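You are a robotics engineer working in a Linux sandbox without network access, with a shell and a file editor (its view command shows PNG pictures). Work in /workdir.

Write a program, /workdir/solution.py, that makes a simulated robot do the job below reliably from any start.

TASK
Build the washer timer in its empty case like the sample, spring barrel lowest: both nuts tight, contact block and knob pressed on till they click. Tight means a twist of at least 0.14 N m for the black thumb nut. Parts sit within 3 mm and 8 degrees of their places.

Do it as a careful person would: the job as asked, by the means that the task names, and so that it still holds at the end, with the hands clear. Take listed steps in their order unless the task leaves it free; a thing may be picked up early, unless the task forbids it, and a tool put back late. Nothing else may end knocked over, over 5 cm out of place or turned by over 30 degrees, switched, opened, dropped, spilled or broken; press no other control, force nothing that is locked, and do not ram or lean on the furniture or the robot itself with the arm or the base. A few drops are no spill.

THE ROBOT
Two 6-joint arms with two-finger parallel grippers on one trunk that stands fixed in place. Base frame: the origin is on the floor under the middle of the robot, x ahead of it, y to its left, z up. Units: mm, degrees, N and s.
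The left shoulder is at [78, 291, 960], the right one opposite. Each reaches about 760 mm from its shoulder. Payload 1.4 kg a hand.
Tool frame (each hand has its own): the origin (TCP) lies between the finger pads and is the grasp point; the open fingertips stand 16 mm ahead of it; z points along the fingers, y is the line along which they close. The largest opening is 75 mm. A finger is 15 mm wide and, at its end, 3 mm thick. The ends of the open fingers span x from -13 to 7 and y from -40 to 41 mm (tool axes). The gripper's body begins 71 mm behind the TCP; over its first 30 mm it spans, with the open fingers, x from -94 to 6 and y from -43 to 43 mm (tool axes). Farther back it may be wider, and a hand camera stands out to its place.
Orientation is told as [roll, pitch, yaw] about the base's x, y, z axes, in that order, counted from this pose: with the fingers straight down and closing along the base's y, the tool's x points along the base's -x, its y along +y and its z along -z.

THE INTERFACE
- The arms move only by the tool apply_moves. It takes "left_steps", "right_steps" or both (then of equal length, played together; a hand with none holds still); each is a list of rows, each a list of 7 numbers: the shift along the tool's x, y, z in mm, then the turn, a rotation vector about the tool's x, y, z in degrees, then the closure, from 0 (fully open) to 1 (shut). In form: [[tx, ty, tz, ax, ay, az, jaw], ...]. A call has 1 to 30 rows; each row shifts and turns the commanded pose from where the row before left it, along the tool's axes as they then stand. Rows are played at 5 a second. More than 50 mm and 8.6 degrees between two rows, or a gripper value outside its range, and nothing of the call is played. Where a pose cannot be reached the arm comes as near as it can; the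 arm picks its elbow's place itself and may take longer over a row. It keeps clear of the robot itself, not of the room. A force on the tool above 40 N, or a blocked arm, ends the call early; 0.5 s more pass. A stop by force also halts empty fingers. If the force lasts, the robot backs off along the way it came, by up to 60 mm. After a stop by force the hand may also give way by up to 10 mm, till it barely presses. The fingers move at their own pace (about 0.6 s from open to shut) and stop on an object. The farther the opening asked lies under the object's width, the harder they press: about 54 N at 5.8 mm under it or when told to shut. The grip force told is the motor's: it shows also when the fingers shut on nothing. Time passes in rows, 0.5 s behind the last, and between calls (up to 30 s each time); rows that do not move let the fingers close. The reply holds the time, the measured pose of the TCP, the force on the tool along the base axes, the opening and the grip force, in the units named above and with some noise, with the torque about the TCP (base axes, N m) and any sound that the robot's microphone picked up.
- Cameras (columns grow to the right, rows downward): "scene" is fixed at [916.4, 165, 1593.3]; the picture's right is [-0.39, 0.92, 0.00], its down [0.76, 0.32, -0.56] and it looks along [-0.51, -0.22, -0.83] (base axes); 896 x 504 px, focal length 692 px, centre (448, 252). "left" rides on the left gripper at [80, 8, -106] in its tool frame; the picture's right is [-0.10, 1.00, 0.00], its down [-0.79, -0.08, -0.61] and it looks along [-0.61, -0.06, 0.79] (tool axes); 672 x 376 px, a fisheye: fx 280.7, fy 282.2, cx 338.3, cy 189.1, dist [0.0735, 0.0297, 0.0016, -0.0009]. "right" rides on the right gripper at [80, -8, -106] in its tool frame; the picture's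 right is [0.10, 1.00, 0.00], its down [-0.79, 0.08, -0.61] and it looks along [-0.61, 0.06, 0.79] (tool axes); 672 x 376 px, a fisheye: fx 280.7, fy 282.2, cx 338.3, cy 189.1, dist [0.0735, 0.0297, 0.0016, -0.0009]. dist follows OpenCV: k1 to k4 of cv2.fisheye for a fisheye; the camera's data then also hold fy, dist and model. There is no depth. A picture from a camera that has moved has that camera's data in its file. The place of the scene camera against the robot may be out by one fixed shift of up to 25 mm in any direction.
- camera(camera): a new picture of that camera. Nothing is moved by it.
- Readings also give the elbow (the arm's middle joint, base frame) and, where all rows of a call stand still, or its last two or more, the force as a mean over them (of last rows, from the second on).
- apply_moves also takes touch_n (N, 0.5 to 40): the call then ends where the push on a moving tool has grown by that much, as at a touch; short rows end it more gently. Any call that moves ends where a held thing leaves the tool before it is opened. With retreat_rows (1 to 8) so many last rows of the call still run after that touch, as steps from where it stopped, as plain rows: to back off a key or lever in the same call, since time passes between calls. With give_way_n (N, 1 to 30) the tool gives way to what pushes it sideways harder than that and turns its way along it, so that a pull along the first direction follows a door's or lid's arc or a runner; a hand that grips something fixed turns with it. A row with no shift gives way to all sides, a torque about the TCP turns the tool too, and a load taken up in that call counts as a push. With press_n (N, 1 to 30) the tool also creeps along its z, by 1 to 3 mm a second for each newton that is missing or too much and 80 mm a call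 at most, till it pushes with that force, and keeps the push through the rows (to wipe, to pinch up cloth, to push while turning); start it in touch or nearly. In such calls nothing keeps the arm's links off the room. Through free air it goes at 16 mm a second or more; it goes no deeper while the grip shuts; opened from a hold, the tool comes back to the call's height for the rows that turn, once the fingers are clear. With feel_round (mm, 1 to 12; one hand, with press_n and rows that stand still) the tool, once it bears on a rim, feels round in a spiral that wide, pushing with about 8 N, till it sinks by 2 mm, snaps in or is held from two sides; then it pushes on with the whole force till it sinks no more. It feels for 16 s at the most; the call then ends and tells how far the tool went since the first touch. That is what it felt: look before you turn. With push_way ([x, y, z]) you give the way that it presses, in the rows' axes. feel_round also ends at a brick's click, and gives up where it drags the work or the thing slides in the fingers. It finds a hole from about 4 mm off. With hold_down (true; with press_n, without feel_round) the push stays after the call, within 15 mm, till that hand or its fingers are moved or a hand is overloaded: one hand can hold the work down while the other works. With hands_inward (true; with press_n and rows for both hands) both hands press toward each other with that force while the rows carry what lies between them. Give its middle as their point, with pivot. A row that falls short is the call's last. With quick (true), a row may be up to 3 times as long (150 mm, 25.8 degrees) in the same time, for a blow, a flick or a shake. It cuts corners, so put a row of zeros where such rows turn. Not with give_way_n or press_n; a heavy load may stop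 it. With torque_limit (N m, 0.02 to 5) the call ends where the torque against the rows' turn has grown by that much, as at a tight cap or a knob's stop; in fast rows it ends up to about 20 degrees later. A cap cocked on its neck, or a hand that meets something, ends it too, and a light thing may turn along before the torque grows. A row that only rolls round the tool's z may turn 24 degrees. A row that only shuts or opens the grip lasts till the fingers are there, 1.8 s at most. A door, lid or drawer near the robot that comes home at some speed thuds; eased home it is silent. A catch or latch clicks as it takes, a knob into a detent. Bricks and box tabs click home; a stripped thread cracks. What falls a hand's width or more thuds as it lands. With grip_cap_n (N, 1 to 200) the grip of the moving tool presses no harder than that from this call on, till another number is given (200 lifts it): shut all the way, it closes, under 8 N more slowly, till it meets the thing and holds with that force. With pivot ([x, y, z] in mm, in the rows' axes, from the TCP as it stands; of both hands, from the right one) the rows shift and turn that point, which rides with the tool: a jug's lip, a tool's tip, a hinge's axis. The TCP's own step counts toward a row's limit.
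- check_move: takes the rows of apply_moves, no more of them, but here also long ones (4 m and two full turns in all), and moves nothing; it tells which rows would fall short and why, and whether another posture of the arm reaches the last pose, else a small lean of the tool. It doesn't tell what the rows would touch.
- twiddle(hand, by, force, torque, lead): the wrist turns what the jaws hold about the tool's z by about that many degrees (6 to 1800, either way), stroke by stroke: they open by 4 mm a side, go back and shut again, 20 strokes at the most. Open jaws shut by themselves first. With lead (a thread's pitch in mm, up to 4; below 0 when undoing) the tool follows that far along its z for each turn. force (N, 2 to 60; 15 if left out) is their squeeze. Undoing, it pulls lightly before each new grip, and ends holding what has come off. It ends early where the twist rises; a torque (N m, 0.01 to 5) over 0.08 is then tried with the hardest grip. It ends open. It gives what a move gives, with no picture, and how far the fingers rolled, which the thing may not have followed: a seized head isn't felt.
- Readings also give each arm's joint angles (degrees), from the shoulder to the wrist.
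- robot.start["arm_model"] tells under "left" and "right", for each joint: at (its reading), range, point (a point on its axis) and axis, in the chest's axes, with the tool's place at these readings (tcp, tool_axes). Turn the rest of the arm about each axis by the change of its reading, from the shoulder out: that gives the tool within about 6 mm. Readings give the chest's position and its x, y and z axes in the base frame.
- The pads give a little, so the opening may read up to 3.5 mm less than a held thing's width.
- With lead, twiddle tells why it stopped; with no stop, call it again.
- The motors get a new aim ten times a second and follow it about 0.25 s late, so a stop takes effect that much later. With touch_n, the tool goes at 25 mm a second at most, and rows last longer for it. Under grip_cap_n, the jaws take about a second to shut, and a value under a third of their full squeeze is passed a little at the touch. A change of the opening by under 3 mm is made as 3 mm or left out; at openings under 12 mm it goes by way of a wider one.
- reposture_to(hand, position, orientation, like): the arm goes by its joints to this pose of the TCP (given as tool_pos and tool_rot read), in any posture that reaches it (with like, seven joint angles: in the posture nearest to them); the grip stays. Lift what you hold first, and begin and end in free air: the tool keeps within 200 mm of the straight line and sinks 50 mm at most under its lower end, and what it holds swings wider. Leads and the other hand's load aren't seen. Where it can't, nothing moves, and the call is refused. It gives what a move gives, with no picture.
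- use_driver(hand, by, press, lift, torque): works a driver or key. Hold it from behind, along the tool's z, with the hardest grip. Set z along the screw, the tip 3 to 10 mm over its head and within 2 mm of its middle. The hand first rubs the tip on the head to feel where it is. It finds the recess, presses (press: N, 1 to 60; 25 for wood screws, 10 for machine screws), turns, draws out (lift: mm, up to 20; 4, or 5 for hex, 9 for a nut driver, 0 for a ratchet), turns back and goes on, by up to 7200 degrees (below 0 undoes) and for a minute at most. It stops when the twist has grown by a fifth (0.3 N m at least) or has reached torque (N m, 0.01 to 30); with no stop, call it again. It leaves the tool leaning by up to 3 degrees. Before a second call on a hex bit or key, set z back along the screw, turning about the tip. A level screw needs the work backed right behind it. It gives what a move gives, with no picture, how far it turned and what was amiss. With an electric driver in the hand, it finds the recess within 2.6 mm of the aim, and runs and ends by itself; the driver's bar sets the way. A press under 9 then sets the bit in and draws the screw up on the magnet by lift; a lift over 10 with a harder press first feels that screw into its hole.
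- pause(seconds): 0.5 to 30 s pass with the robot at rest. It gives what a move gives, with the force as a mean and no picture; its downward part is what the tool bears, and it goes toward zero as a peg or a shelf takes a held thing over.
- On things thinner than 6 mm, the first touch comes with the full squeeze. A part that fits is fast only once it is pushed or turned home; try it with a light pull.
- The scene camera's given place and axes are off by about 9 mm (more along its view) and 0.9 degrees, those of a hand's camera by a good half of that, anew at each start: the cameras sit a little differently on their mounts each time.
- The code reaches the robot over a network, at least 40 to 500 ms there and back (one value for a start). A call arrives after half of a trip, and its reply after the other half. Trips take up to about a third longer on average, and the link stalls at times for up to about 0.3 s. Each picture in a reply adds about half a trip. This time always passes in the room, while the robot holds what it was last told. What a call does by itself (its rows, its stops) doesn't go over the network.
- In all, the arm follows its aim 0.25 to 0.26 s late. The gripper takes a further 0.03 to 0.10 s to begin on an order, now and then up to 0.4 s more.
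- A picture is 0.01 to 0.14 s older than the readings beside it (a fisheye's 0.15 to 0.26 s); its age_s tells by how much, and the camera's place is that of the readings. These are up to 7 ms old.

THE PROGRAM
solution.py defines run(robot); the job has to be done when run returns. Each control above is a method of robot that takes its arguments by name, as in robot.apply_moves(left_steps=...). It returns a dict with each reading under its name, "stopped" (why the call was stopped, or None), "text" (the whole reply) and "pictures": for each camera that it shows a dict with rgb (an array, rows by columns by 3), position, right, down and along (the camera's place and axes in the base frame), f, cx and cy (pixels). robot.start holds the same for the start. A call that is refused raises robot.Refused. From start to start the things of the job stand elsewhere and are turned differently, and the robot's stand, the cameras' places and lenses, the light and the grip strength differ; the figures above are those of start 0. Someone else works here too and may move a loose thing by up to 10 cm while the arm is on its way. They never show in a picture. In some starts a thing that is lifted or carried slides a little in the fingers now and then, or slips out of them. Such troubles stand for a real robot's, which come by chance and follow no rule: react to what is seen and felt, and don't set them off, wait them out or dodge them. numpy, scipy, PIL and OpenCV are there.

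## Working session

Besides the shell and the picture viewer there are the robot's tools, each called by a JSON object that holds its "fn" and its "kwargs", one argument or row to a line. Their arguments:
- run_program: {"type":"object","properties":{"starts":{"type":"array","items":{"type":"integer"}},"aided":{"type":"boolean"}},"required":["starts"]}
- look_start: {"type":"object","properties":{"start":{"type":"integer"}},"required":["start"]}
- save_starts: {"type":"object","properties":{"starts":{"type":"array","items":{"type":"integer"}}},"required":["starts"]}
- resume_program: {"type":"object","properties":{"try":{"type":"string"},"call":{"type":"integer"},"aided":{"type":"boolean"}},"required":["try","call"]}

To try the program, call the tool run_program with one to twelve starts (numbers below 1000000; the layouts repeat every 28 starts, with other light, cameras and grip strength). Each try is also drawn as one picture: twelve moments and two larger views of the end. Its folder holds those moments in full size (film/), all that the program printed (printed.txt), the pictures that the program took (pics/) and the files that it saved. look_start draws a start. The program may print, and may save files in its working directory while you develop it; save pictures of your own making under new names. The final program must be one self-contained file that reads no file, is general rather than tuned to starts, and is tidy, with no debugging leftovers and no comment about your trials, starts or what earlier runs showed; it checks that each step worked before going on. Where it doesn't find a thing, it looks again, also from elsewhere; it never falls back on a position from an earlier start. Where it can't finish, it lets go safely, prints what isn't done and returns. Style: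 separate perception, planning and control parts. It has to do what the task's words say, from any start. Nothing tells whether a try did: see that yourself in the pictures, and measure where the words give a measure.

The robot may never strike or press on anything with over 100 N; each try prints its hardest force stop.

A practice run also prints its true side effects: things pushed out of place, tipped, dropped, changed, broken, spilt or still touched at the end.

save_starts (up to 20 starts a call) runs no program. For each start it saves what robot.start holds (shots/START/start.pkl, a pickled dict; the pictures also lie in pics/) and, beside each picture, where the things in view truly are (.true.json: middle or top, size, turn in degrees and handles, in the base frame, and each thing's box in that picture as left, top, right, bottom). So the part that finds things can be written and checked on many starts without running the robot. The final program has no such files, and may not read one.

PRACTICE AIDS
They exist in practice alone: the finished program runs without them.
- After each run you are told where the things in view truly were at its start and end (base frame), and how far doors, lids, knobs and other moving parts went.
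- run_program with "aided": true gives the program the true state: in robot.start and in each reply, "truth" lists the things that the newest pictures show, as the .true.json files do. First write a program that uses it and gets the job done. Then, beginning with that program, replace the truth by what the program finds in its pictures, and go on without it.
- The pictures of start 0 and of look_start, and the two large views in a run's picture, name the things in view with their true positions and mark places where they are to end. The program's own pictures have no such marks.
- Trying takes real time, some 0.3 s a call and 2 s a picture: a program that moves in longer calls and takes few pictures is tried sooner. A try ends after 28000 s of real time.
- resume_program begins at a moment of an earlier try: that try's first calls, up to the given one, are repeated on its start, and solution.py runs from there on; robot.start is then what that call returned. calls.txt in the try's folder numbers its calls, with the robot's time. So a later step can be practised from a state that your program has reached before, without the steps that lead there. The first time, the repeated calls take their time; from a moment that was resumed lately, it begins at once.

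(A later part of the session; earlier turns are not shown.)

```bash
cd /workdir; cat build.sh; cat tests/dbg.py; ls runs | tail -30; wc -l src/*.py
```

```text
#!/bin/bash
# ./build.sh final | ./build.sh dev ["ONLY list"] [resume state path]
cd /workdir
if [ "$1" = final ]; then cat src/[0-9]*.py | grep -v '#DBG$' > solution.py
else cat src/[0-9]*.py tests/dbg.py > solution.py; echo "ONLY=[$2]; RESUME='$3'" >> solution.py; fi
python3 -c "import ast;ast.parse(open('solution.py').read())"; wc -l solution.py


# ---- dev only
import pickle, time, os, traceback
np.set_printoptions(suppress=True,precision=1,linewidth=220,formatter={'float':lambda x:f'{x:.1f}'})
T0=time.time(); LIMIT=5400
class Rec:
    def __init__(s,robot,start=None):
        s.robot=robot; s.start=start or robot.start; s.Refused=robot.Refused; s.log=[]; s.t=0; s.n=0; s.pics=0
    def __getattr__(s,name):
        f=getattr(s.robot,name)
        def call(**kw):
            if time.time()-T0>LIMIT: raise RuntimeError('dev time limit')
            r=f(**kw); s.n+=1; s.pics+=name=='camera'
            s.log.append((name,kw,{k:v for k,v in r.items() if k!='pictures'},{c:{k:(v if k!='rgb' else cv2.imencode('.png',v)[1]) for k,v in p.items()} for c,p in (r.get('pictures') or {}).items()}))
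            s.t=r.get('time_s',s.t)
            e=extra(r) if name!='camera' else []
            if e: note('  !!',*e)
            return r
        return call
    def save(s): pickle.dump(dict(start=s.start,log=s.log,shots=SHOTS),open('log.pkl','wb'))
def extra(r):
    return [l for l in r['text'].split('\n') if l and not l.startswith(('left_','right_','time','chest','right joints','left joints','truth','stops so far'))]
def desc(T): return f'{np.degrees(np.arcsin(-T[2,0])):.0f}/{wrapped(np.degrees(np.arctan2(T[1,1],T[0,1]))-90):.0f}'
REC=None; SHOTS={}
NOTES=open('notes.txt','a')
_print=print
def note(*a): _print(f'{REC.n}|{REC.t:.0f}' if REC else '',*a,flush=True,file=NOTES)
def print(*a):
    note('>>',*a); _print(REC.n if REC else '',*a)
def dump_state(obj,path):
    class P(pickle.Pickler):
        def persistent_id(s,o):
            if o is REC: return ('robot',)
            if isinstance(o,type) and globals().get(o.__name__) is o: return ('cls',o.__name__)
    with open(path,'wb') as f: P(f).dump(obj)
def load_state(path):
    class U(pickle.Unpickler):
        def persistent_load(s,k): return REC if k[0]=='robot' else globals()[k[1]]
    return U(open(path,'rb')).load()
def checkpoint(job,name):
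    dump_state((job,REC.n),f'state_{REC.n}.pkl'); note('checkpoint',name)
_look=Hand.look
def _loc(self,wide=False):
    f=picture=_look(self,wide)
    SHOTS[REC.n]=dict(pose=picture.pose,mount=self.arm.mount,opening=picture.opening,parts=[p.pose for p in self.world.parts],held=self.held if self.part else None,index=self.world.parts.index(self.part) if self.part else None,at=len(REC.log)-1,base=self.world.base)
    return f
Hand.look=_loc
_run=run
def run(robot):
    global REC
    REC=Rec(robot)
    try:
        if RESUME:
            job,REC.n=load_state(RESUME); fresh=timer_parts()
            for p,q in zip(job.world.parts,fresh): q.pose,q.done,q.mounted,q.score=p.pose,p.done,p.mounted,0
            job.world.parts=fresh
            if 'left_tool_pos' in robot.start:
                for h in job.hands.values(): h.arm.aim=None; h.arm._read(robot.start); h.arm.closure=float(np.clip(1-h.arm.opening/75,0,1))
            exec(globals().get('PATCH',''))
            keep=Job
            def once(r): globals()['Job']=keep; return job
            globals()['Job']=once
        _run(REC)
    except Exception: traceback.print_exc(file=__import__('sys').stdout)
    finally: note('END pics',REC.pics); REC.save()
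034_start156
034_start166
035_start143
036_start143
037_start143
038_start143
039_start171
039_start173
039_start174
039_start176
039_start179
039_start182
039_start186
039_start188
039_start189
039_start190
039_start193
039_start195
040_start196
040_start197
040_start201
040_start208
040_start209
040_start210
040_start213
040_start214
040_start216
040_start217
040_start221
040_start222
   224 src/10_geometry.py
   239 src/15_things.py
   269 src/20_tracking.py
   496 src/25_finding.py
   160 src/30_kinematics.py
   386 src/35_planning.py
   261 src/50_arm.py
   455 src/60_hand.py
   237 src/70_job.py
  2727 total
```

```bash
cd /workdir; cat src/70_job.py; grep -n "checkpoint\|>>" runs/040_start209/notes.txt | tail -30; sed -n 200,260p runs/040_start209/calls.txt | cut -c1-150
```

```text
# ======================================================================================
# The job
# ======================================================================================

class Job:
    """Decides what is done next, and by which hand."""
    LOOKOUTS = np.array([(40, 0, 0), (-50, 110, 0), (-50, 230, 0), (-50, 350, 0), (-100, 0, 0), (-70, -100, 0),
                         PLATE_AT])
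    VANTAGES = ((230, 0), (200, 35), (280, -35))    # distance, and swing off the line from the shoulder

    def __init__(self, robot):
        self.robot, self.world = robot, World()
        self.hands = {side: Hand(robot, side, self.world) for side in ("left", "right")}
        self.surveys = 0

    # -- the hands

    def models(self):
        return {side: hand.arm.model for side, hand in self.hands.items()}

    def park(self, but=None):
        for hand in self.hands.values():
            if hand is not but:
                hand.park()

    def ready(self, side):
        """The hand of that side, calibrated, with the other one out of its way."""
        hand = self.hands[side]
        self.park(but=hand)
        if not hand.calibrated:
            hand.calibrate()
        return hand

    def nearest_side(self, point):
        return min(self.hands, key=lambda side: length(self.models()[side].shoulder_at - point))

    def persist(self, attempts, step, *arguments):
        """Repeats a step until it tells that it is through."""
        for _ in range(attempts):
            try:
                for hand in self.hands.values():
                    if hand.part is not None:
                        hand.release()
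                if step(*arguments):
                    return True
            except Trouble as trouble:
                print(trouble)
                if isinstance(trouble, Gone):
                    break
        return False

    def wind_up(self):
        """Leaves the hands empty and clear of the work."""
        for hand in self.hands.values():
            for step in [hand.release] * (hand.part is not None) + [hand.park] * 2:
                try:
                    step()
                except Trouble as trouble:
                    print(trouble)

    # -- finding things

    def overviews(self):
        """Pictures of the whole table: the scene camera's, then those of the hands."""
        self.park()
        yield Picture(self.robot.camera(camera="scene")["pictures"]["scene"])
        for hand in self.hands.values():
            self.park(but=hand)
            yield hand.overview()

    def find_case(self):
        """Finds the case and tells the arms where they stand."""
        for picture in self.overviews():
            base = find_case(picture)
            picture.pose = base @ picture.told
            to_camera = adjoint(inverse(picture.pose))
            fit = search_camera(picture, to_camera @ spread((4, 4, 20), (1, 1, 1.5)) @ to_camera.T, FURNITURE)
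            if fit.support > 0.45:
                self.world.base = base
                for hand in self.hands.values():
                    hand.arm.model = ArmModel(hand.arm.chain, base)
                return True
        return False

    def survey(self, wanted):
        """Looks the whole workplace over with the hands' cameras, each time from other places."""
        pictures, (distance, swing) = [], self.VANTAGES[self.surveys % len(self.VANTAGES)]
        self.surveys += 1
        for target in sorted(self.LOOKOUTS, key=self.nearest_side):
            hand = self.ready(self.nearest_side(target))
            hand.arm.choose_opening(FULL_OPENING)
            try:
                hand.go_to_view(target, distance, 65, swing)
            except Trouble as trouble:
                print(trouble)
            pictures.append(hand.look())
        self.world.survey(pictures, wanted)
        note("survey", *(f"{p.name[:5]}" + ("?" if p.pose is None else f"{p.pose[:3, 3].round()}{p.score:.2f}") for p in self.world.parts if not p.mounted))  #DBG
        return wanted.pose is not None

    def search(self, part):
        """Looks for a part all over the workplace, and on its seat, where it may have fallen."""
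        for _ in range(2):
            for _, swing in self.VANTAGES:
                if not self.survey(part):
                    hand = self.ready(self.nearest_side(part.seat[:3, 3]))
                    hand.go_to_view(part.seat[:3, 3], 160, 45, swing)
                    self.take_height(hand, part, hand.height_of(part))
                if part.pose is not None:
                    return
            self.world.false_leads.clear()
        raise Gone(f"the {part.name} is nowhere to be seen")

    @staticmethod
    def take_height(hand, part, height):
        """Notes whether a part that is seen so high over its seat sits there, or else where it is."""
        part.pose = raised(part.seat, max(height, 0)) if np.isfinite(height) else None
        part.mounted = height < {"": 2.2, "click": 2.2 if hand.arm.clicked else -np.inf, "thread": 7}[part.fastening]

    def check_seat(self, hand, part):
        """Looks if a part sits where it belongs, if need be from a second place."""
        self.take_height(hand, part, hand.height_of(part))
        if not part.mounted:
            hand.go_to_view(part.seat[:3, 3], 160, 45)
            self.take_height(hand, part, hand.height_of(part))

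    # -- moving the parts

    def plan(self, part, failed, later=None):
        """The next move for a part, planned for calibrated arms; None if there is none."""
        while True:
            move = plan_move(part, self.models(), Relief(self.world.bodies(part)), failed, later)
            fresh = [side for side in ([move.side] if move else self.hands) if not self.hands[side].calibrated]
            if not fresh:
                return move
            self.ready(fresh[0])

    def make_move(self, part, move, failed):
        """Carries out a pull or a transfer; one that goes wrong is added to the failed ones."""
        hand, at_seat = self.ready(move.side), False
        if isinstance(move, Pull): note(f"== {part.name} PULL {move.side} {move.cost:.0f}", part.pose[:3, 3], desc(move.hook), move.way)  #DBG
        else: note(f"== {part.name} {move.side} {move.cost:.0f}", move.start[:3, 3], desc(move.start @ move.grip), move.end[:3, 3], desc(move.end @ move.grip), move.room)  #DBG
        try:
            if isinstance(move, Pull):
                failed.append(move)
                hand.pull(part, move)
            elif move.final:
                hand.take(part, move)
                hand.bring_over(move.end)
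                at_seat = True
                hand.build_in(move.end)
            else:
                hand.take(part, move)
                hand.put_down(move.end)
        except Trouble as trouble:
            print(trouble)
            at_seat &= not hand.holds()
            if isinstance(trouble, Lost):
                part.pose = None
            elif isinstance(move, Transfer) and (part.is_toppled(move.start) or not isinstance(trouble, Moved)):
                failed.append(move)
            hand.release()
            if part.pose is not None and not at_seat:
                part.pose = settled(part, hand.inspect(part, part.pose))
        if at_seat:
            self.check_seat(hand, part)

    def move_on(self, part, failed, later=None):
        """Makes the next move with a part; if there is none even after a closer look, with its nearest neighbour."""
        move = self.plan(part, failed, later)
        if move is None:
            part.pose = settled(part, self.ready(self.nearest_side(part.pose[:3, 3])).inspect(part, part.pose))
            move = self.plan(part, failed, later)
        for neighbour in self.world.neighbours_of(part) if move is None else ():
            move = self.plan(neighbour, failed, Relief(self.world.bodies(neighbour)))
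            if move is not None:
                return self.make_move(neighbour, move, failed)
        if move is None:
            raise Trouble(f"no hand can take the {part.name}")
        self.make_move(part, move, failed)

    def move_clear(self, part, failed):
        """Moves a loose part that the parts before it would hem in; tells whether it is clear."""
        if part.pose is None:
            self.search(part)
        later = Relief(self.world.bodies_before(part))
        if part.mounted or not is_hemmed_in(part, self.models(), later):
            return True
        self.move_on(part, failed, later)
        return False

    def tighten(self, nut):
        strokes = plan_strokes(nut, self.models(), Relief(self.world.bodies(nut)))
        if strokes is None:
            raise Trouble("no hand can turn the thumb nut")
        hand = self.ready(strokes.side)
        note("strokes", strokes.side, desc(strokes.grip), strokes.first, strokes.last)  #DBG
        try:
            hand.screw_down(nut, strokes)
        except Trouble:
            hand.release()
            self.check_seat(hand, nut)
            raise
        nut.pose = nut.seat

    def advance(self, part, failed):
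        """Takes a part one move further; tells whether it is built in for good."""
        if part.pose is None:
            self.search(part)
        if not part.mounted:
            self.move_on(part, failed)
        if part.mounted and part.fastening == "thread":
            self.tighten(part)
        return part.mounted

    def build(self):
        if self.world.base is None and not self.persist(2, self.find_case):
            return
        for number, part in enumerate(self.world.parts):
            if ONLY == ['survey']: return self.survey(part)  #DBG
            if part.done or ONLY and not any(name in part.name for name in ONLY): continue  #DBG
            checkpoint(self, part.name)  #DBG
            if part.kind == "plate":
                self.persist(1, self.survey, part)
                for waiting in self.world.parts[number + 1:]:
                    self.persist(7, self.move_clear, waiting, [])
            part.done = self.persist(14, self.advance, part, [])
            if not part.done:
                return


def run(robot):
    job = Job(robot)
    job.build()
    job.wind_up()
    undone = [part.name for part in job.world.parts if not part.done]
    print("not done: " + ", ".join(undone) if undone else "the timer is built")
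1:5|11 checkpoint spring barrel
39:55|176 checkpoint white gear
71:83|235 checkpoint yellow gear
107:116|310 checkpoint blue gear
129:134|350 checkpoint brass gear
151:153|390 checkpoint switch cam
174:173|432 checkpoint contact block
217:211|524 checkpoint top plate
240:241|616 >> the right arm did not get where it was sent
301:367|1165 >> the top plate is nowhere to be seen
302:368|1173 >> not done: top plate, thumb nut, thumb nut, knob
200 504.9 s apply_moves
201 505.6 s camera
202 508.6 s apply_moves
203 509.1 s camera
204 512.6 s apply_moves
205 514.3 s apply_moves
206 516.0 s apply_moves
207 517.8 s apply_moves
208 519.5 s apply_moves
209 521.1 s apply_moves
210 523.5 s apply_moves
211 524.1 s camera
212 532.0 s apply_moves
213 533.3 s apply_moves
214 533.8 s camera
215 538.2 s apply_moves
216 538.7 s camera
217 542.8 s apply_moves
218 543.4 s camera
219 547.0 s apply_moves
220 547.5 s camera
221 553.0 s apply_moves
222 553.5 s camera
223 560.9 s apply_moves
224 562.4 s reposture_to
225 568.7 s apply_moves
226 569.3 s camera
227 572.5 s apply_moves
228 573.1 s camera
229 590.7 s apply_moves
230 592.1 s reposture_to
231 593.8 s apply_moves
232 594.3 s camera
233 597.4 s apply_moves
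234 597.9 s camera
235 600.9 s apply_moves
236 602.6 s apply_moves
237 603.1 s camera
238 609.1 s apply_moves
239 610.8 s apply_moves
240 612.9 s apply_moves
241 615.5 s apply_moves
242 617.2 s apply_moves
243 618.6 s reposture_to
244 620.8 s apply_moves
245 623.0 s apply_moves
246 630.2 s apply_moves
247 631.9 s reposture_to
248 638.2 s apply_moves
249 638.8 s camera
250 642.5 s apply_moves
251 643.0 s camera
252 647.2 s apply_moves
253 647.8 s camera
254 651.0 s apply_moves
255 651.5 s camera
256 657.2 s apply_moves
257 657.7 s camera
258 665.4 s apply_moves
259 667.0 s reposture_to
260 673.5 s apply_moves
```

```bash
cd /workdir; grep -n "" runs/040_start209/notes.txt | awk -F'[:|]' '$2>=205 && $2<=260' | cut -c1-200; ls runs/040_start209 runs/040_start201
```

```text
210:205|514   press 4.0 [0.2 -1.1 1.0 -0.5 0.3 0.3] [1.7, -1.1, 10.4]
211:206|516   press 8.0 [0.3 -1.2 1.1 -0.5 0.3 0.3] [-0.4, -0.2, 11.9]
212:207|518   !! heard: snap
213:207|518   press 12.0 [0.3 -1.8 0.0 -0.7 0.3 0.3] [0.0, -0.4, 16.5]
214:208|520   eased [0.2 -0.8 -0.2 -0.5 0.4 0.4] [-2.0, -0.1, 4.2]
215:211|524      cam 0.67/746 s1 [-0.0 0.1 -0.1]
216:211|524   check 0.68/166 height 0.3 lean 0 ray 0.88 0.7 0.7 0.6
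217:211|524 checkpoint top plate
218:214|533      cam 0.77/921 s0 [-0.0 0.1 -0.2]
219:216|538      cam 0.73/718 s0 [0.2 -0.1 0.1]
220:218|543      cam 0.81/711 s0 [0.3 0.2 0.1]
221:220|547      cam 0.79/665 s0 [0.1 0.1 0.1]
222:222|553      cam 0.67/676 s1 [-0.0 0.2 -0.1]
223:226|569      cam 0.74/1017 s1 [-0.7 0.4 -0.1]
224:228|572      cam 0.72/947 s3 [-0.6 0.3 0.8]
225:228|572 survey top p[-107.0 -195.0 10.0]0.44 thumb[-147.0 -88.0 0.0]0.55 thumb[-127.0 141.0 0.0]0.42 knob[27.0 107.0 0.0]0.49
226:228|572 == top plate right 8 [-107.1 -194.7 10.0] 30/-75 [0.0 240.0 0.0] 30/5 12.0
227:229|591   short [0.2 0.9 -2.8 1.6 0.3 0.1]
228:232|594      cam 0.68/725 s7 [-3.6 0.5 -1.0]
229:232|594    sight 0.37 [1.0 2.0 0.0]
230:232|594    fit 0.68/250 sink 0.4 [-0.2 -1.4 -0.1] [-106.3 -194.1 9.9] lean 0 ray -0.52
231:234|597      cam 0.67/664 s9 [0.7 -0.2 0.9]
232:234|597    fit 0.58/265 sink 0.3 [-1.1 -0.0 -0.8] [-106.4 -194.3 10.0] lean 0 ray -0.38
233:235|601   deepen 4.0
234:237|603      cam 0.70/638 s4 [0.4 0.1 -0.0]
235:237|603    fit 0.56/260 sink 0.3 [-1.5 0.9 1.2] [-107.1 -193.0 10.7] lean 0 ray -0.33
236:237|603   at grip: ahead -2.2 aside -3.8 deep 3.6 open 72
237:239|611   shut 39.3 56.5
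238:241|616   !! stopped in row 6 (right hand): the held thing left the tool; the commanded pose is now the measured one
239:241|616   short [25.0 5.8 0.6 -6.9 -7.2 -18.8]
240:241|616 >> the right arm did not get where it was sent
241:249|638      cam 0.69/788 s1 [0.4 -0.5 -0.7]
242:251|642      cam 0.62/548 s0 [0.1 -0.2 0.1]
243:253|647      cam 0.75/200 s0 [0.3 -0.1 0.3]
244:255|651      cam rejected 0.00/0 s0 [0.0 0.0 0.0]
245:257|657      cam 0.73/867 s1 [0.4 -0.1 -0.5]
runs/040_start201:
calls.txt
film
film.png
log.pkl
notes.txt
pics
printed.txt
solution.py
state_109.pkl
state_138.pkl
state_159.pkl
state_359.pkl
state_418.pkl
state_5.pkl
state_536.pkl
state_55.pkl
state_74.pkl
state_857.pkl
state_984.pkl

runs/040_start209:
calls.txt
film
film.png
log.pkl
notes.txt
pics
printed.txt
solution.py
state_116.pkl
state_134.pkl
state_153.pkl
state_173.pkl
state_211.pkl
state_5.pkl
state_55.pkl
state_83.pkl
```

```bash
cd /workdir; grep -n "" runs/040_start201/notes.txt | awk -F'[:|]' '$2>=359 && $2<=440' | cut -c1-220; cat src/60_hand.py
```

```text
355:359|721      cam 0.64/525 s3 [-0.2 -0.4 -0.1]
356:359|721   check 0.86/53 height 0.9 lean 2 ray 0.70 0.8 0.9 0.8 0.8 0.1 0.1 0.1 0.1
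357:359|721 checkpoint contact block
358:359|721 == contact block left 17 [-143.4 171.6 6.0] 45/-50 [-35.0 22.0 15.0] -45/-180 12.0
359:361|731      cam 0.59/585 s1 [0.4 -0.5 -0.0]
360:361|731    sight 0.40 [2.1 2.1 0.0]
361:361|731    stance 0.24 lean 90
362:361|731    fit 0.83/291 sink 0.5 [-0.7 -0.7 0.0] [-142.0 172.9 6.0] lean 91 ray -0.53
363:363|735      cam 0.48/407 s2 [0.2 0.5 0.4]
364:363|735    fit 0.76/247 sink 0.4 [-0.3 0.1 0.6] [-142.0 173.1 6.3] lean 90 ray -0.33
365:364|738   deepen 1.6
366:365|739   deepen 1.3
367:367|740      cam 0.52/416 s2 [0.1 0.0 0.2]
368:367|740    fit 0.76/245 sink 0.3 [0.6 -1.0 0.2] [-141.3 172.4 6.1] lean 90 ray -0.23
369:367|740   at grip: ahead 3.6 aside -1.5 deep -1.0 open 60
370:369|747   shut 26.7 55.4
371:373|758      cam 0.82/854 s3 [1.0 0.8 -1.2]
372:373|758    held 0.86/187 [-1.1 0.0 -0.5 0.1 0.2 0.1]
373:375|760      cam 0.76/832 s2 [0.0 -0.3 -0.0]
374:375|760      steady 0.64 slid 0.74
375:375|760    held 0.64/195 [-0.0 -0.0 0.1 0.0 0.0 0.2]
376:375|760   hover [-1.1 4.2 -0.0 0.8 0.7 0.0]
377:377|764   peck [1.1 -2.2 -0.3 0.3 -2.2 -0.3] [-0.4 1.0 0.0]
378:380|768      cam 0.77/824 s17 [-0.2 0.3 -0.7]
379:380|768      steady 0.73 slid 0.75
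380:380|768    held 0.73/187 [-0.0 0.0 0.0 0.1 0.0 0.1]
381:380|768   hover [-0.2 2.8 5.3 0.5 -0.1 0.2]
382:382|772   peck [0.1 -1.3 -1.8 -0.2 -0.9 0.3] [-0.5 1.5 0.0]
383:385|775      cam 0.75/837 s24 [-0.9 0.4 -0.4]
384:385|775      steady 0.65 slid 0.69
385:385|775    held 0.65/191 [0.1 -0.0 -0.0 -0.0 -0.1 0.1]
386:385|775   hover [-0.2 2.5 1.1 0.3 -0.0 0.0]
387:387|779   peck [1.8 -1.7 -1.4 -0.4 -1.5 -0.0] [-0.6 1.9 0.0]
388:390|782      cam 0.75/831 s12 [0.4 -0.2 0.6]
389:390|782      steady 0.68 slid 0.70
390:390|782    held 0.68/187 [-0.1 0.0 -0.0 0.0 0.1 0.1]
391:390|782   hover [1.0 0.1 1.1 0.2 0.2 0.1]
392:392|786   peck [-1.9 -2.0 -0.8 -1.6 1.4 0.0] [-0.4 2.7 0.0]
393:395|789      cam 0.73/837 s25 [0.7 -0.6 0.4]
394:395|789      steady 0.67 slid 0.71
395:395|789    held 0.67/185 [-0.0 0.0 0.0 0.0 0.1 0.0]
396:395|789   hover [1.3 2.1 0.7 0.8 0.5 -0.0]
397:397|794   peck [-0.9 -2.2 -0.3 -0.2 -0.2 -0.4] [0.0 3.4 0.0]
398:400|796      cam 0.77/855 s20 [-0.6 0.4 -0.6]
399:400|796      steady 0.67 slid 0.77
400:400|796    held 0.67/192 [-0.0 0.0 -0.0 0.0 -0.0 0.0]
401:400|796   hover [-1.0 2.1 0.0 0.6 0.2 -0.2]
402:402|801   peck [2.8 -0.3 -0.5 -0.3 -3.5 0.1] [0.3 3.0 0.0]
403:405|804      cam 0.74/838 s5 [0.4 0.2 0.1]
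404:405|804      steady 0.68 slid 0.70
405:405|804    held 0.68/188 [0.1 0.0 -0.0 0.0 -0.0 -0.0]
406:405|804   hover [-0.0 1.9 4.1 0.3 0.1 -0.1]
407:407|808   peck [-1.0 0.1 -3.1 -0.8 0.9 0.0] [0.0 2.0 0.0]
408:408|810   press 4.0 [-1.4 -1.5 0.6 -1.1 1.1 -0.1] [-1.5, 1.3, 5.7]
409:409|811   press 8.0 [-1.7 -2.1 0.3 -1.3 1.0 -0.1] [-3.0, 1.8, 11.2]
410:410|812   press 12.0 [-1.5 -3.3 0.4 -0.9 1.0 -0.3] [-0.7, 0.2, 15.0]
411:411|813   !! heard: snap
412:411|813   press 16.0 [-1.5 -4.0 -0.3 -1.0 0.9 -0.4] [0.0, -2.1, 19.5]
413:412|815   eased [-0.6 0.2 -0.7 -0.0 0.9 -0.0] [-7.6, 3.5, 1.6]
414:415|818      cam 0.79/886 s9 [-0.8 -0.2 -0.3]
415:415|818   check 0.83/149 height -0.5 lean 1 ray 0.99 0.8 0.8 0.7
416:418|826      cam 0.51/858 s0 [-0.1 0.2 0.0]
417:418|826   check 0.60/78 height 0.3 lean 0 ray 0.64 0.6 0.6 0.3
418:418|826 checkpoint top plate
419:420|830      cam 0.61/829 s3 [-0.2 1.0 -0.6]
420:422|833      cam rejected 0.27/417 s10 [0.0 0.0 0.0]
421:424|838      cam 0.73/410 s0 [-0.1 0.1 0.0]
422:426|841      cam 0.61/645 s0 [-0.3 0.3 -0.4]
423:430|853      cam 0.64/885 s0 [0.0 -0.1 -0.1]
424:432|856      cam 0.65/819 s12 [-0.8 0.7 -1.1]
425:434|859      cam 0.65/919 s26 [1.7 0.1 1.5]
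426:434|859 survey top p? thumb[-70.0 205.0 0.0]0.52 thumb[-123.0 246.0 0.0]0.41 knob[-75.0 334.0 -3.0]0.63
427:438|902      cam 0.76/1045 s1 [0.3 -0.3 -0.6]
428:440|905      cam 0.52/456 s0 [-0.1 0.3 -0.0]
# ======================================================================================
# Control: what a hand can do with the parts
# ======================================================================================

class Lost(Trouble):
    """A part is not where it was thought to be."""


class Gone(Trouble):
    """A part cannot be found."""


class Moved(Trouble):
    """A part was found somewhere else."""


def squared(held, solid):
    """How a part lies in the hand once the pads have shut on it."""
    across = held[:3, np.abs(held[1, :3]).argmax()]
    axes = Rotation.align_vectors((0, np.sign(across[1]), 0), across)[0].as_matrix()
    held = frame(axes, FINGERTIP - axes @ FINGERTIP) @ held
    return shifted(held, (0, -moved(held, solid.middle)[1], 0))


class Hand:
    """An arm that looks at the parts, takes them and builds them in."""
    PARKED = np.array([-55.0, -5, 95, 70, 90, 0])
    PECKS = ((0, 0), (0, 0), (-1.5, 0), (1.5, 0), (0, 0), (-3, 0), (3, 0), (0, 1.4), (0, -1.4), (0, 0),
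             (1.6, 1.6), (-1.6, -1.6), (1.6, -1.6), (-1.6, 1.6))      # along and across the camera's view
    HARD_TWIST = 0.16   # N m beyond the friction of the joints
    COCKED_NUT = 19.35  # a nut that keeps the fingers this far apart is jammed aslant between them

    def __init__(self, robot, side, world):
        self.arm, self.world = Arm(robot, side), world
        self.calibrated = False
        self.part = None
        self.held = None        # the part in the tool frame
        self.width = 0.0        # of the part, between the fingers
        self.origin = None      # the pose in which the part was taken

    # -- getting about

    def outline(self):
        """Points over the hand and what it holds, in the tool frame."""
        points = hand_points(max(self.arm.opening, FULL_OPENING * (1 - self.arm.closure)))
        return points if self.part is None else np.vstack([points, moved(self.held, self.part.solid.points[::3])])

    def rise_needed(self):
        """A function that tells for tool poses how much higher the hand has to be to move sideways."""
        relief, points = Relief(self.world.bodies(self.part)), self.outline()
        return lambda tools: relief.rise(moved(tools, points))

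    def rise(self, least=0.0):
        arm = self.arm
        height = max(self.rise_needed()(arm.tool), least)
        out = way_out(arm.model, moved(arm.tool, self.outline()))
        if length(out) > 3:
            goal = shifted(raised(arm.tool, height), out)
            arm.lift(min(height, 15))
            arm.glide(goal)
        elif height > 3:
            arm.lift(height)

    def travel(self, goal, least=0.0):
        """Goes to a clear place over a goal, at least so much higher."""
        self.rise()
        rise = self.rise_needed()
        clear = shifted(goal, way_out(self.arm.model, moved(goal, self.outline())))
        self.arm.swing(self.arm.model.joints_for(raised(clear, max(rise(goal), rise(clear), least))), rise)

    def park(self):
        """Gets out of the other arm's way."""
        if np.abs(self.arm.joints - self.PARKED).max() > 5:
            if self.arm.model is None:
                self.arm.swing(self.PARKED)
            else:
                self.rise()
                self.arm.swing(self.PARKED, self.rise_needed())
        self.arm.aim = None     # a stop of the other arm resets the commanded pose of this one, too

    # -- looking

    def fit_view(self, picture, wide):
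        """Fits a picture's pose to the case; also tells how surprising the result is."""
        arm, others = self.arm, self.world.loose_bodies()
        arm.pose_picture(picture)
        doubt = arm.camera_doubt(picture.joints)
        fit = Fit(picture.pose) if wide else fit_camera(picture, doubt, others, (8, 5, 3, 2, 1.5))
        if wide or fit.count > 200 and fit.support < 0.4:
            fit = search_camera(picture, doubt * (1 if wide else 4), others)
        step = step_of(inverse(picture.pose) @ fit.pose)
        return fit, step @ np.linalg.solve(doubt + np.linalg.inv(fit.information + 1e-6 * np.eye(6)), step)

    def look(self, wide=False):
        """Takes a picture and learns from it where the hand is, if it shows the case clearly."""
        arm = self.arm
        if self.part is not None:
            self.part.pose = arm.tool @ self.held
        for _ in range(2):
            picture = arm.snap()
            fit, surprise = self.fit_view(picture, wide)
            if surprise < 60:
                break
            note(f"     cam surprised {fit.support:.2f}/{fit.count} s{surprise:.0f}")  #DBG
        before = arm.miss(HERE)  #DBG
        found = fit.support * fit.count
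        if fit.support > 0.4 and found > 25 and (surprise < 12 + found / 5 or found > 300):
            arm.learn(picture, fit, jolt=max(surprise - 15, 0) / 50)
            picture.fit = fit
        note(f"     cam {'rejected ' * (picture.fit is None)}{fit.support:.2f}/{fit.count} s{surprise:.0f}", before - arm.miss(HERE))  #DBG
        return picture

    def go_to_view(self, target, distance, elevation, swing=0.0):
        view = plan_view(self.arm.model, self.arm.mount, self.world.bodies(), target, distance, elevation, swing)
        if view is None:
            raise Trouble(f"the {self.arm.side} hand finds no place to look from")
        self.travel(view)

    def overview(self):
        """A picture of the table from the posture in which the arm began."""
        self.arm.choose_opening(FULL_OPENING)
        self.arm.swing(self.arm.chain.at)
        picture = self.arm.snap()
        picture.hide_hand(self.arm.mount, picture.opening)
        return picture

    def calibrate(self):
        """Learns the errors of the arm and of its camera's mount from three views of the case."""
        arm, pictures = self.arm, []
        arm.choose_opening(FULL_OPENING)
        for view in ((300, 62, 0), (260, 56, -35), (230, 48, 35)):
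            self.go_to_view(np.array([0, -20, FLOOR]), *view)
            pictures.append(self.look(wide=True))
        mount = fit_mount(pictures, arm.told_mount)
        note("mount", step_of(inverse(arm.told_mount) @ mount.pose), mount.support)  #DBG
        pictures = [picture for picture in pictures if picture.fit is not None]
        if not pictures or mount.support < 0.25:
            raise Trouble(f"the {arm.side} camera does not show the case and the fingers")
        arm.mount, arm.model = mount.pose, ArmModel(arm.chain, arm.model.stand)
        for picture in pictures:
            arm.learn(picture, picture.fit)
        self.world.base, self.calibrated = arm.model.base(), True

    def sight(self, picture, part, expected):
        """The pose of a part that should lie about where it is expected."""
        score, pose = sight_again(picture, part, expected, self.world.bodies(part))
        if self.world.is_taken(part, pose):
            score, pose = sight_near(picture, part, expected, self.world.bodies(part))
        fit = self.measure(picture, part, pose)
        unmoved = self.measure(picture, part, expected) if score < SURE_SCORE else fit
        if unmoved.support > max(fit.support + 0.15, 0.5):
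            fit = unmoved
        elif score < 0.7 * LEAST_SCORE:
            self.world.false_leads.append((part.name, moved(expected, part.solid.middle)))
            part.pose = None
            raise Lost(f"the {part.name} is not where it was seen")
        part.pose = fit.pose
        resting = settled(part, part.pose)
        step = step_of(inverse(settled(part, expected)) @ resting)
        if length(step[:3]) > 12 or length(step[3:]) > (30 if part.is_toppled(expected) else 12):
            part.pose = resting
            raise Moved(f"the {part.name} lies elsewhere")
        return part.pose

    def measure(self, picture, part, pose):
        arm = self.arm
        sink = np.sqrt(arm.tool[2, :3] @ arm.model.doubt_at(arm.joints)[:3, :3] @ arm.tool[2, :3])
        return fit_resting(picture, part, pose, sink, self.world.bodies(part))

    def look_again(self, part, pose):
        """Measures a part once more after a short move; one that is hidden or barely shows keeps its pose."""
        seen = inverse(self.arm.tool) @ pose
        picture, others = self.look(), self.world.bodies(part)
        share = share_seen(picture, part, pose, others)
        fit = self.measure(picture, part, self.arm.tool @ seen)
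        if share > 0.4 and fit.support > (0.25 if share > 0.8 else 0.4):
            return fit.pose
        note(f"   unclear {share:.2f}")  #DBG
        score, found = sight_near(picture, part, settled(part, pose), others)
        if score > LEAST_SCORE and length((found - pose)[:2, 3]) > 5:
            part.pose = settled(part, found)
            raise Moved(f"the {part.name} has shifted")
        return pose

    def look_at_held(self):
        """Learns where the hand is and how the part lies in it, which may have slid."""
        self.check_hold()
        picture, part, tool = self.look(), self.part, self.arm.tool
        fit = fit_held(picture, part, tool, self.held, self.world.bodies(part))
        note(f"   held {fit.support:.2f}/{fit.count}", step_of(inverse(tool @ self.held) @ fit.pose))  #DBG
        if fit.support > 0.2:
            self.held = inverse(tool) @ fit.pose

    # -- taking and putting down

    def holds(self):
        return self.part is not None and -5.5 < self.arm.opening - self.width < 3

    def check_hold(self):
        if not self.holds():
            raise Lost(f"the {self.part.name} is not between the fingers")

    def widest_opening(self, part, tool, least):
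        """How far the fingers can open at a tool pose without coming near other things."""
        openings = np.minimum(least + np.arange(0, 21, 4), FULL_OPENING)
        cramp = Relief(self.world.bodies(part)).cramp(moved(tool, hand_points(openings)))
        return openings[np.cumprod(cramp[1:] == 0).sum()]

    def reach_round(self, part, pose, grip):
        """Sets the open fingers down on both sides of a part; returns its pose."""
        arm, lead, off = self.arm, np.zeros(3), np.inf
        part.touched = True
        for attempt in range(4):
            overlap = moved(pose, part.corners)[:, 2].max() - moved(pose @ grip, FINGERTIP)[2]
            hover = np.clip(overlap + 4, 10, 22) + arm.slack()
            arm.glide(raised(pose @ grip, hover), pace=15)
            pose = self.look_again(part, pose)
            arm.dip(FINGERTIP, moved(pose @ grip, FINGERTIP) + lead + 4 * UP, 5 if part.hub else 4)
            arm.settle(FINGERTIP, moved(pose @ grip, FINGERTIP)[2])
            pose = self.look_again(part, pose)
            ahead, aside, deep = arm.miss(pose @ grip) @ level_axes(arm.tool)
            note(f"  at grip: ahead {ahead:.1f} aside {aside:.1f} deep {deep:.1f} open {arm.opening:.0f}")  #DBG
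            shallowest = np.clip(overlap - 2.7, 3, 3 + attempt)
            if abs(ahead) < (2.8 if part.round else 4) and abs(aside) < 5 and -shallowest < deep < 6:
                return pose
            lead += 0.6 * level_axes(arm.tool) @ np.clip((ahead, aside, 0), -5, 5)
            arm.lift(hover + 6)
            before, off = off, np.hypot(ahead, aside)
            if off > max(0.8 * before, 8):      # something is in the way
                break
        raise Trouble(f"the fingers do not get round the {part.name}")

    def inspect(self, part, expected):
        """The pose of a part, seen from a good place close by."""
        self.arm.choose_opening(FULL_OPENING)
        self.go_to_view(moved(expected, part.solid.middle), 160, 62)
        return self.sight(self.look(), part, expected)

    def approach(self, part, expected, tool, opening):
        """Sets the fingers down at a tool pose that is planned for the expected pose of a part; returns its pose."""
        self.arm.choose_opening(opening)
        self.travel(tool, least=50)
        picture = self.look()
        if share_seen(picture, part, expected, self.world.bodies(part)) > 0.85 and not part.is_toppled(expected):
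            pose = self.sight(picture, part, expected)
        else:
            pose = self.inspect(part, expected)
            self.arm.choose_opening(opening)
            self.travel(tool, least=50)
            self.look()
        grip, relief = inverse(expected) @ tool, Relief(self.world.bodies(part))
        if length((pose - expected)[:2, 3]) > 4 and np.isinf(relief.cramp(moved(pose @ grip, hand_points(opening)))):
            part.pose = settled(part, pose)
            raise Moved(f"the {part.name} lies too near to other things for this grip")
        return self.reach_round(part, pose, grip)

    def take(self, part, transfer):
        arm, opening = self.arm, transfer.width + transfer.room
        tool = above_ground(transfer.start @ transfer.grip, hand_points(opening))
        opening = opening if part.hub else self.widest_opening(part, tool, opening)
        pose = self.approach(part, transfer.start, tool, opening)
        for last in (False, False, True):
            for force in (10, 200):     # a hard first touch can flip a small part
                arm.set_opening(0, grip_cap_n=force)
            if last or part.fastening != "thread" or arm.opening < self.COCKED_NUT:
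                break
            note("  cocked", arm.opening)  #DBG
            arm.set_opening(opening)
            pose = self.reach_round(part, pose, inverse(transfer.start) @ tool)
        self.held = squared(inverse(arm.tool) @ pose, part.solid)
        self.part, self.width, self.origin = part, transfer.width, transfer.start
        note("  shut", arm.opening, arm.reply[arm.side + "_grasp_force"])  #DBG
        self.check_hold()
        self.rise(least=25)

    def pull(self, part, pull):
        arm, expected = self.arm, part.pose
        hook = above_ground(pull.hook, hand_points(pull.opening))
        start = self.approach(part, expected, hook, pull.opening)
        goal = shifted(hook, (start - expected)[:3, 3] * (1, 1, 0) + pull.way + HOOK_GAP * unit(pull.way))
        arm.glide(goal, pace=6, free=False)
        note("  pulled", arm.miss(goal))  #DBG
        part.pose = settled(part, shifted(start, pull.way))
        self.rise(least=50)
        part.pose = settled(part, self.inspect(part, part.pose))

    def let_go(self, pose):
        """Opens the fingers, leaves the part at a pose, and rises."""
        self.arm.set_opening(self.widest_opening(self.part, self.arm.tool, self.width + 9))
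        self.part.pose, self.part = pose, None
        self.rise(least=45)

    def height_over(self, pose):
        return (self.arm.tool @ self.held)[2, 3] - pose[2, 3]

    def lower_to(self, pose):
        """Brings the held part down until it rests at a pose."""
        goal = above_ground(pose @ inverse(self.held), hand_points(self.width))
        if self.height_over(pose) > 14:
            self.arm.glide(raised(goal, 8), free=False)
        self.arm.glide(raised(goal, -2), pace=5, free=False)
        self.arm.settle(FINGERTIP, moved(goal, FINGERTIP)[2] + 1)
        self.check_hold()
        note("  lowered", step_of(inverse(pose) @ self.arm.tool @ self.held))  #DBG

    def put_down(self, pose):
        self.travel(pose @ inverse(self.held), least=35)
        self.look_at_held()
        self.lower_to(pose)
        self.let_go(settled(self.part, raised(self.arm.tool @ self.held, -self.height_over(pose))))

    def release(self):
        """Puts back what the hand still holds, or failing that sets it down where it is, and gets clear."""
        for _ in range(2):
            try:
                if self.holds():
                    self.put_down(self.origin)
            except Trouble as trouble:
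                print(trouble)
        if self.holds():
            self.arm.glide(raised(self.arm.tool, -self.height_over(HERE)), pace=5, free=False, touch_n=10)
        if self.part is not None:
            self.let_go(None)
        self.rise(least=25)

    # -- building in

    def bring_over(self, seat):
        self.travel(raised(seat, self.part.entry) @ inverse(self.held), least=25)
        self.look_at_held()

    def sinks_in(self, seat):
        """Tells whether the held part, dipped at its entry, goes on down."""
        arm, part, height = self.arm, self.part, self.height_over(seat)
        inside = part.entry - (4.5 if part.entry > 12 else 2.5)
        for _ in range(3):
            if arm.clicked or height < inside:
                break
            arm.deepen(3)
            before, height = height, self.height_over(seat)
            if height > before - 0.7:
                break
        self.check_hold()
        if part.fastening == "thread" and height < inside:      # a nut that is not on its stud would fall
            self.look_at_held()
            return self.height_over(seat) < inside + 0.5 and length((arm.tool @ self.held - seat)[:2, 3]) < 3.2
        return arm.clicked or height < inside

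    def is_caught(self):
        """Lifts the held part off its entry; tells whether it stays there, as a nut that has taken its thread."""
        before = self.arm.tool
        self.arm.lift(14, free=False)
        return self.part.fastening == "thread" and -self.arm.miss(before)[2] < 5

    def thread_on(self, seat):
        """Gets the held part onto its pin, stud or shaft, or into its pocket, by light dips."""
        arm, part, lead = self.arm, self.part, np.zeros(3)
        for peck in self.PECKS:
            arm.glide(raised(seat, part.entry + 4.5) @ inverse(self.held), pace=9)
            self.look_at_held()
            note("  hover", step_of(inverse(raised(seat, part.entry)) @ arm.tool @ self.held))  #DBG
            target = seat[:3, 3] + level_axes(arm.tool) @ (*peck, part.entry + 1)
            arm.dip(self.held[:3, 3], target + lead, 8, may_roll=part.round)
            lead += 0.4 * np.clip(target - (arm.tool @ self.held)[:3, 3], -3, 3) * (1, 1, 0)
            went_in = self.sinks_in(seat)
            note("  peck", step_of(inverse(raised(seat, part.entry)) @ arm.tool @ self.held), lead)  #DBG
            if went_in or self.is_caught():
                return
        raise Trouble(f"the {part.name} does not go on")

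    def press(self, seat):
        """Pushes the held part down harder and harder until it clicks."""
        arm, point = self.arm, self.held[:3, 3]
        arm.take_command()
        per_newton, rest = arm.load(point, -UP), arm.aim
        for force in np.arange(4.0, 25, 4):
            done = arm.play(rest + np.outer([force - 2, force, force], per_newton))
            note(f"  press {force}", step_of(inverse(seat) @ arm.tool @ self.held), arm.reply[arm.side + "_force"])  #DBG
            if arm.clicked or not done:
                break
        if done:
            arm.play(rest + np.outer(np.linspace(force, 0, 4)[1:], per_newton))
        note(f"  eased", step_of(inverse(seat) @ arm.tool @ self.held), arm.reply[arm.side + "_force"])  #DBG
        return arm.clicked

    def build_in(self, seat):
        part, self.arm.clicked = self.part, False
        self.thread_on(seat)
        if part.fastening == "click":
            if not self.press(seat):
                raise Trouble(f"the {part.name} does not click")
        elif not part.fastening:
            self.lower_to(seat)
        self.let_go(raised(seat, 4.6 * (part.fastening == "thread")))

    def height_of(self, part):
        """How far a part is seen to stand over its seat; inf if the picture does not tell."""
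        picture, others = self.look(), self.world.bodies(part)
        doubt = spread((0.4, 0.4, 1.5), (1.5, 1.5, 0.3))
        fits = [fit_part(picture, part, raised(part.seat, height), doubt, others, (4, 3, 2, 1.5))
                for height in np.arange(0, part.entry + 1, 2.5)]
        fit = max(fits, key=lambda fit: fit.support * fit.count ** 0.25)
        height, oblique = fit.pose[2, 3] - part.seat[2, 3], unit((picture.pose - fit.pose)[:3, 3])[2] < 0.95
        note(f"  check {fit.support:.2f}/{fit.count} height {height:.1f} lean {lean_of(fit.pose):.0f} ray {unit((picture.pose - fit.pose)[:3, 3])[2]:.2f}", *(f"{f.support:.1f}" for f in fits[:8]))  #DBG
        clear = fit.support > (0.6 if part.kind == "plate" else 0.38) and fit.count > 15
        return height if oblique and clear else np.inf

    def stroke(self, nut, strokes, angle):
        """Turns a nut by one stroke and goes back; tells the twist at its end, or None if the grip failed.

        A nut that stands fast can roll out of the fingers; that counts as an endless twist.
        """
        arm, width, axis = self.arm, nut.widths[0], inverse(strokes.grip)[:3, 3]
        arm.dip(axis, nut.seat[:3, 3] + 6 * UP, 6, may_roll=True)
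        arm.settle(axis, nut.seat[2, 3])
        arm.set_opening(0)
        m0, w = moved(arm.tool, axis) - nut.seat[:3, 3], arm.opening  #DBG
        twist, arc = None, arm.model.joints_for(strokes.arc(strokes.first, strokes.first - angle))
        if -5.5 < arm.opening - width < 3:
            if arm.follow(arc[1:], free=False, quick=True):
                twist = arm.reply[f"{arm.side}_wrist_torque"][2]
            elif "left the tool" in arm.reply["text"] and length(arm.miss(nut.seat @ strokes.grip, axis)[:2]) > 8:
                twist = np.inf
        note("  stroke", m0, w, moved(arm.tool, axis) - nut.seat[:3, 3], f"at {strokes.heading_of(arm.tool):.0f}", "M", arm.reply[arm.side + "_wrist_torque"], arm.reply[arm.side + "_grasp_force"], twist)  #DBG
        arm.set_opening(width + FINGER_ROOM)
        back = raised(strokes.arc(strokes.heading_of(arm.tool), strokes.first), 18)
        arm.follow(arm.model.joints_for(np.concatenate([raised(back[:1], -9), back])), quick=True)
        return twist

    def screw_down(self, nut, strokes):
        """Turns a nut until it lies on the plate and the fingers slip on it at their hardest grip."""
        arm, span = self.arm, strokes.first - strokes.last
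        arm.choose_opening(nut.widths[0] + FINGER_ROOM)
        self.travel(strokes.tools(strokes.last))
        for heading in (strokes.last, strokes.last + span / 2):
            arm.swing(arm.model.joints_for(raised(strokes.tools(heading), 25)))
            self.look()
        arm.follow(arm.model.joints_for(raised(strokes.arc(strokes.last + span / 2, strokes.first), 18)))
        free, hard, failed, turns, down_at = [], 0, 0, 0, np.inf
        for count in range(int(12 * 360 / span)):
            if hard > 2 or failed or count % 5 == 0:
                height = self.height_of(nut)
                down_at = min(down_at, turns) if height < (2 if hard else 1.1) else np.inf
                if turns >= down_at + (0 if hard > 2 else 2.5):
                    return self.rise(least=30)
            angle = min(span, 70) if hard else span
            twist = self.stroke(nut, strokes, angle)
            failed = failed + 1 if twist is None else 0
            if failed > 4:
                break
            if not failed:
                turns += angle / 360
                hard = hard + 1 if twist > (np.median(free) if len(free) > 3 else 0.1) + self.HARD_TWIST else 0
                free += [] if hard else [twist]
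        raise Trouble("the thumb nut does not get tight")
```

```bash
cd /workdir; ./build.sh dev "'plate'" /workdir/runs/040_start209/state_211.pkl; cat >> solution.py <<'E'
PATCH='job.world.parts[7].pose=None'
LIMIT=900
E
```

```text
2794 solution.py
```

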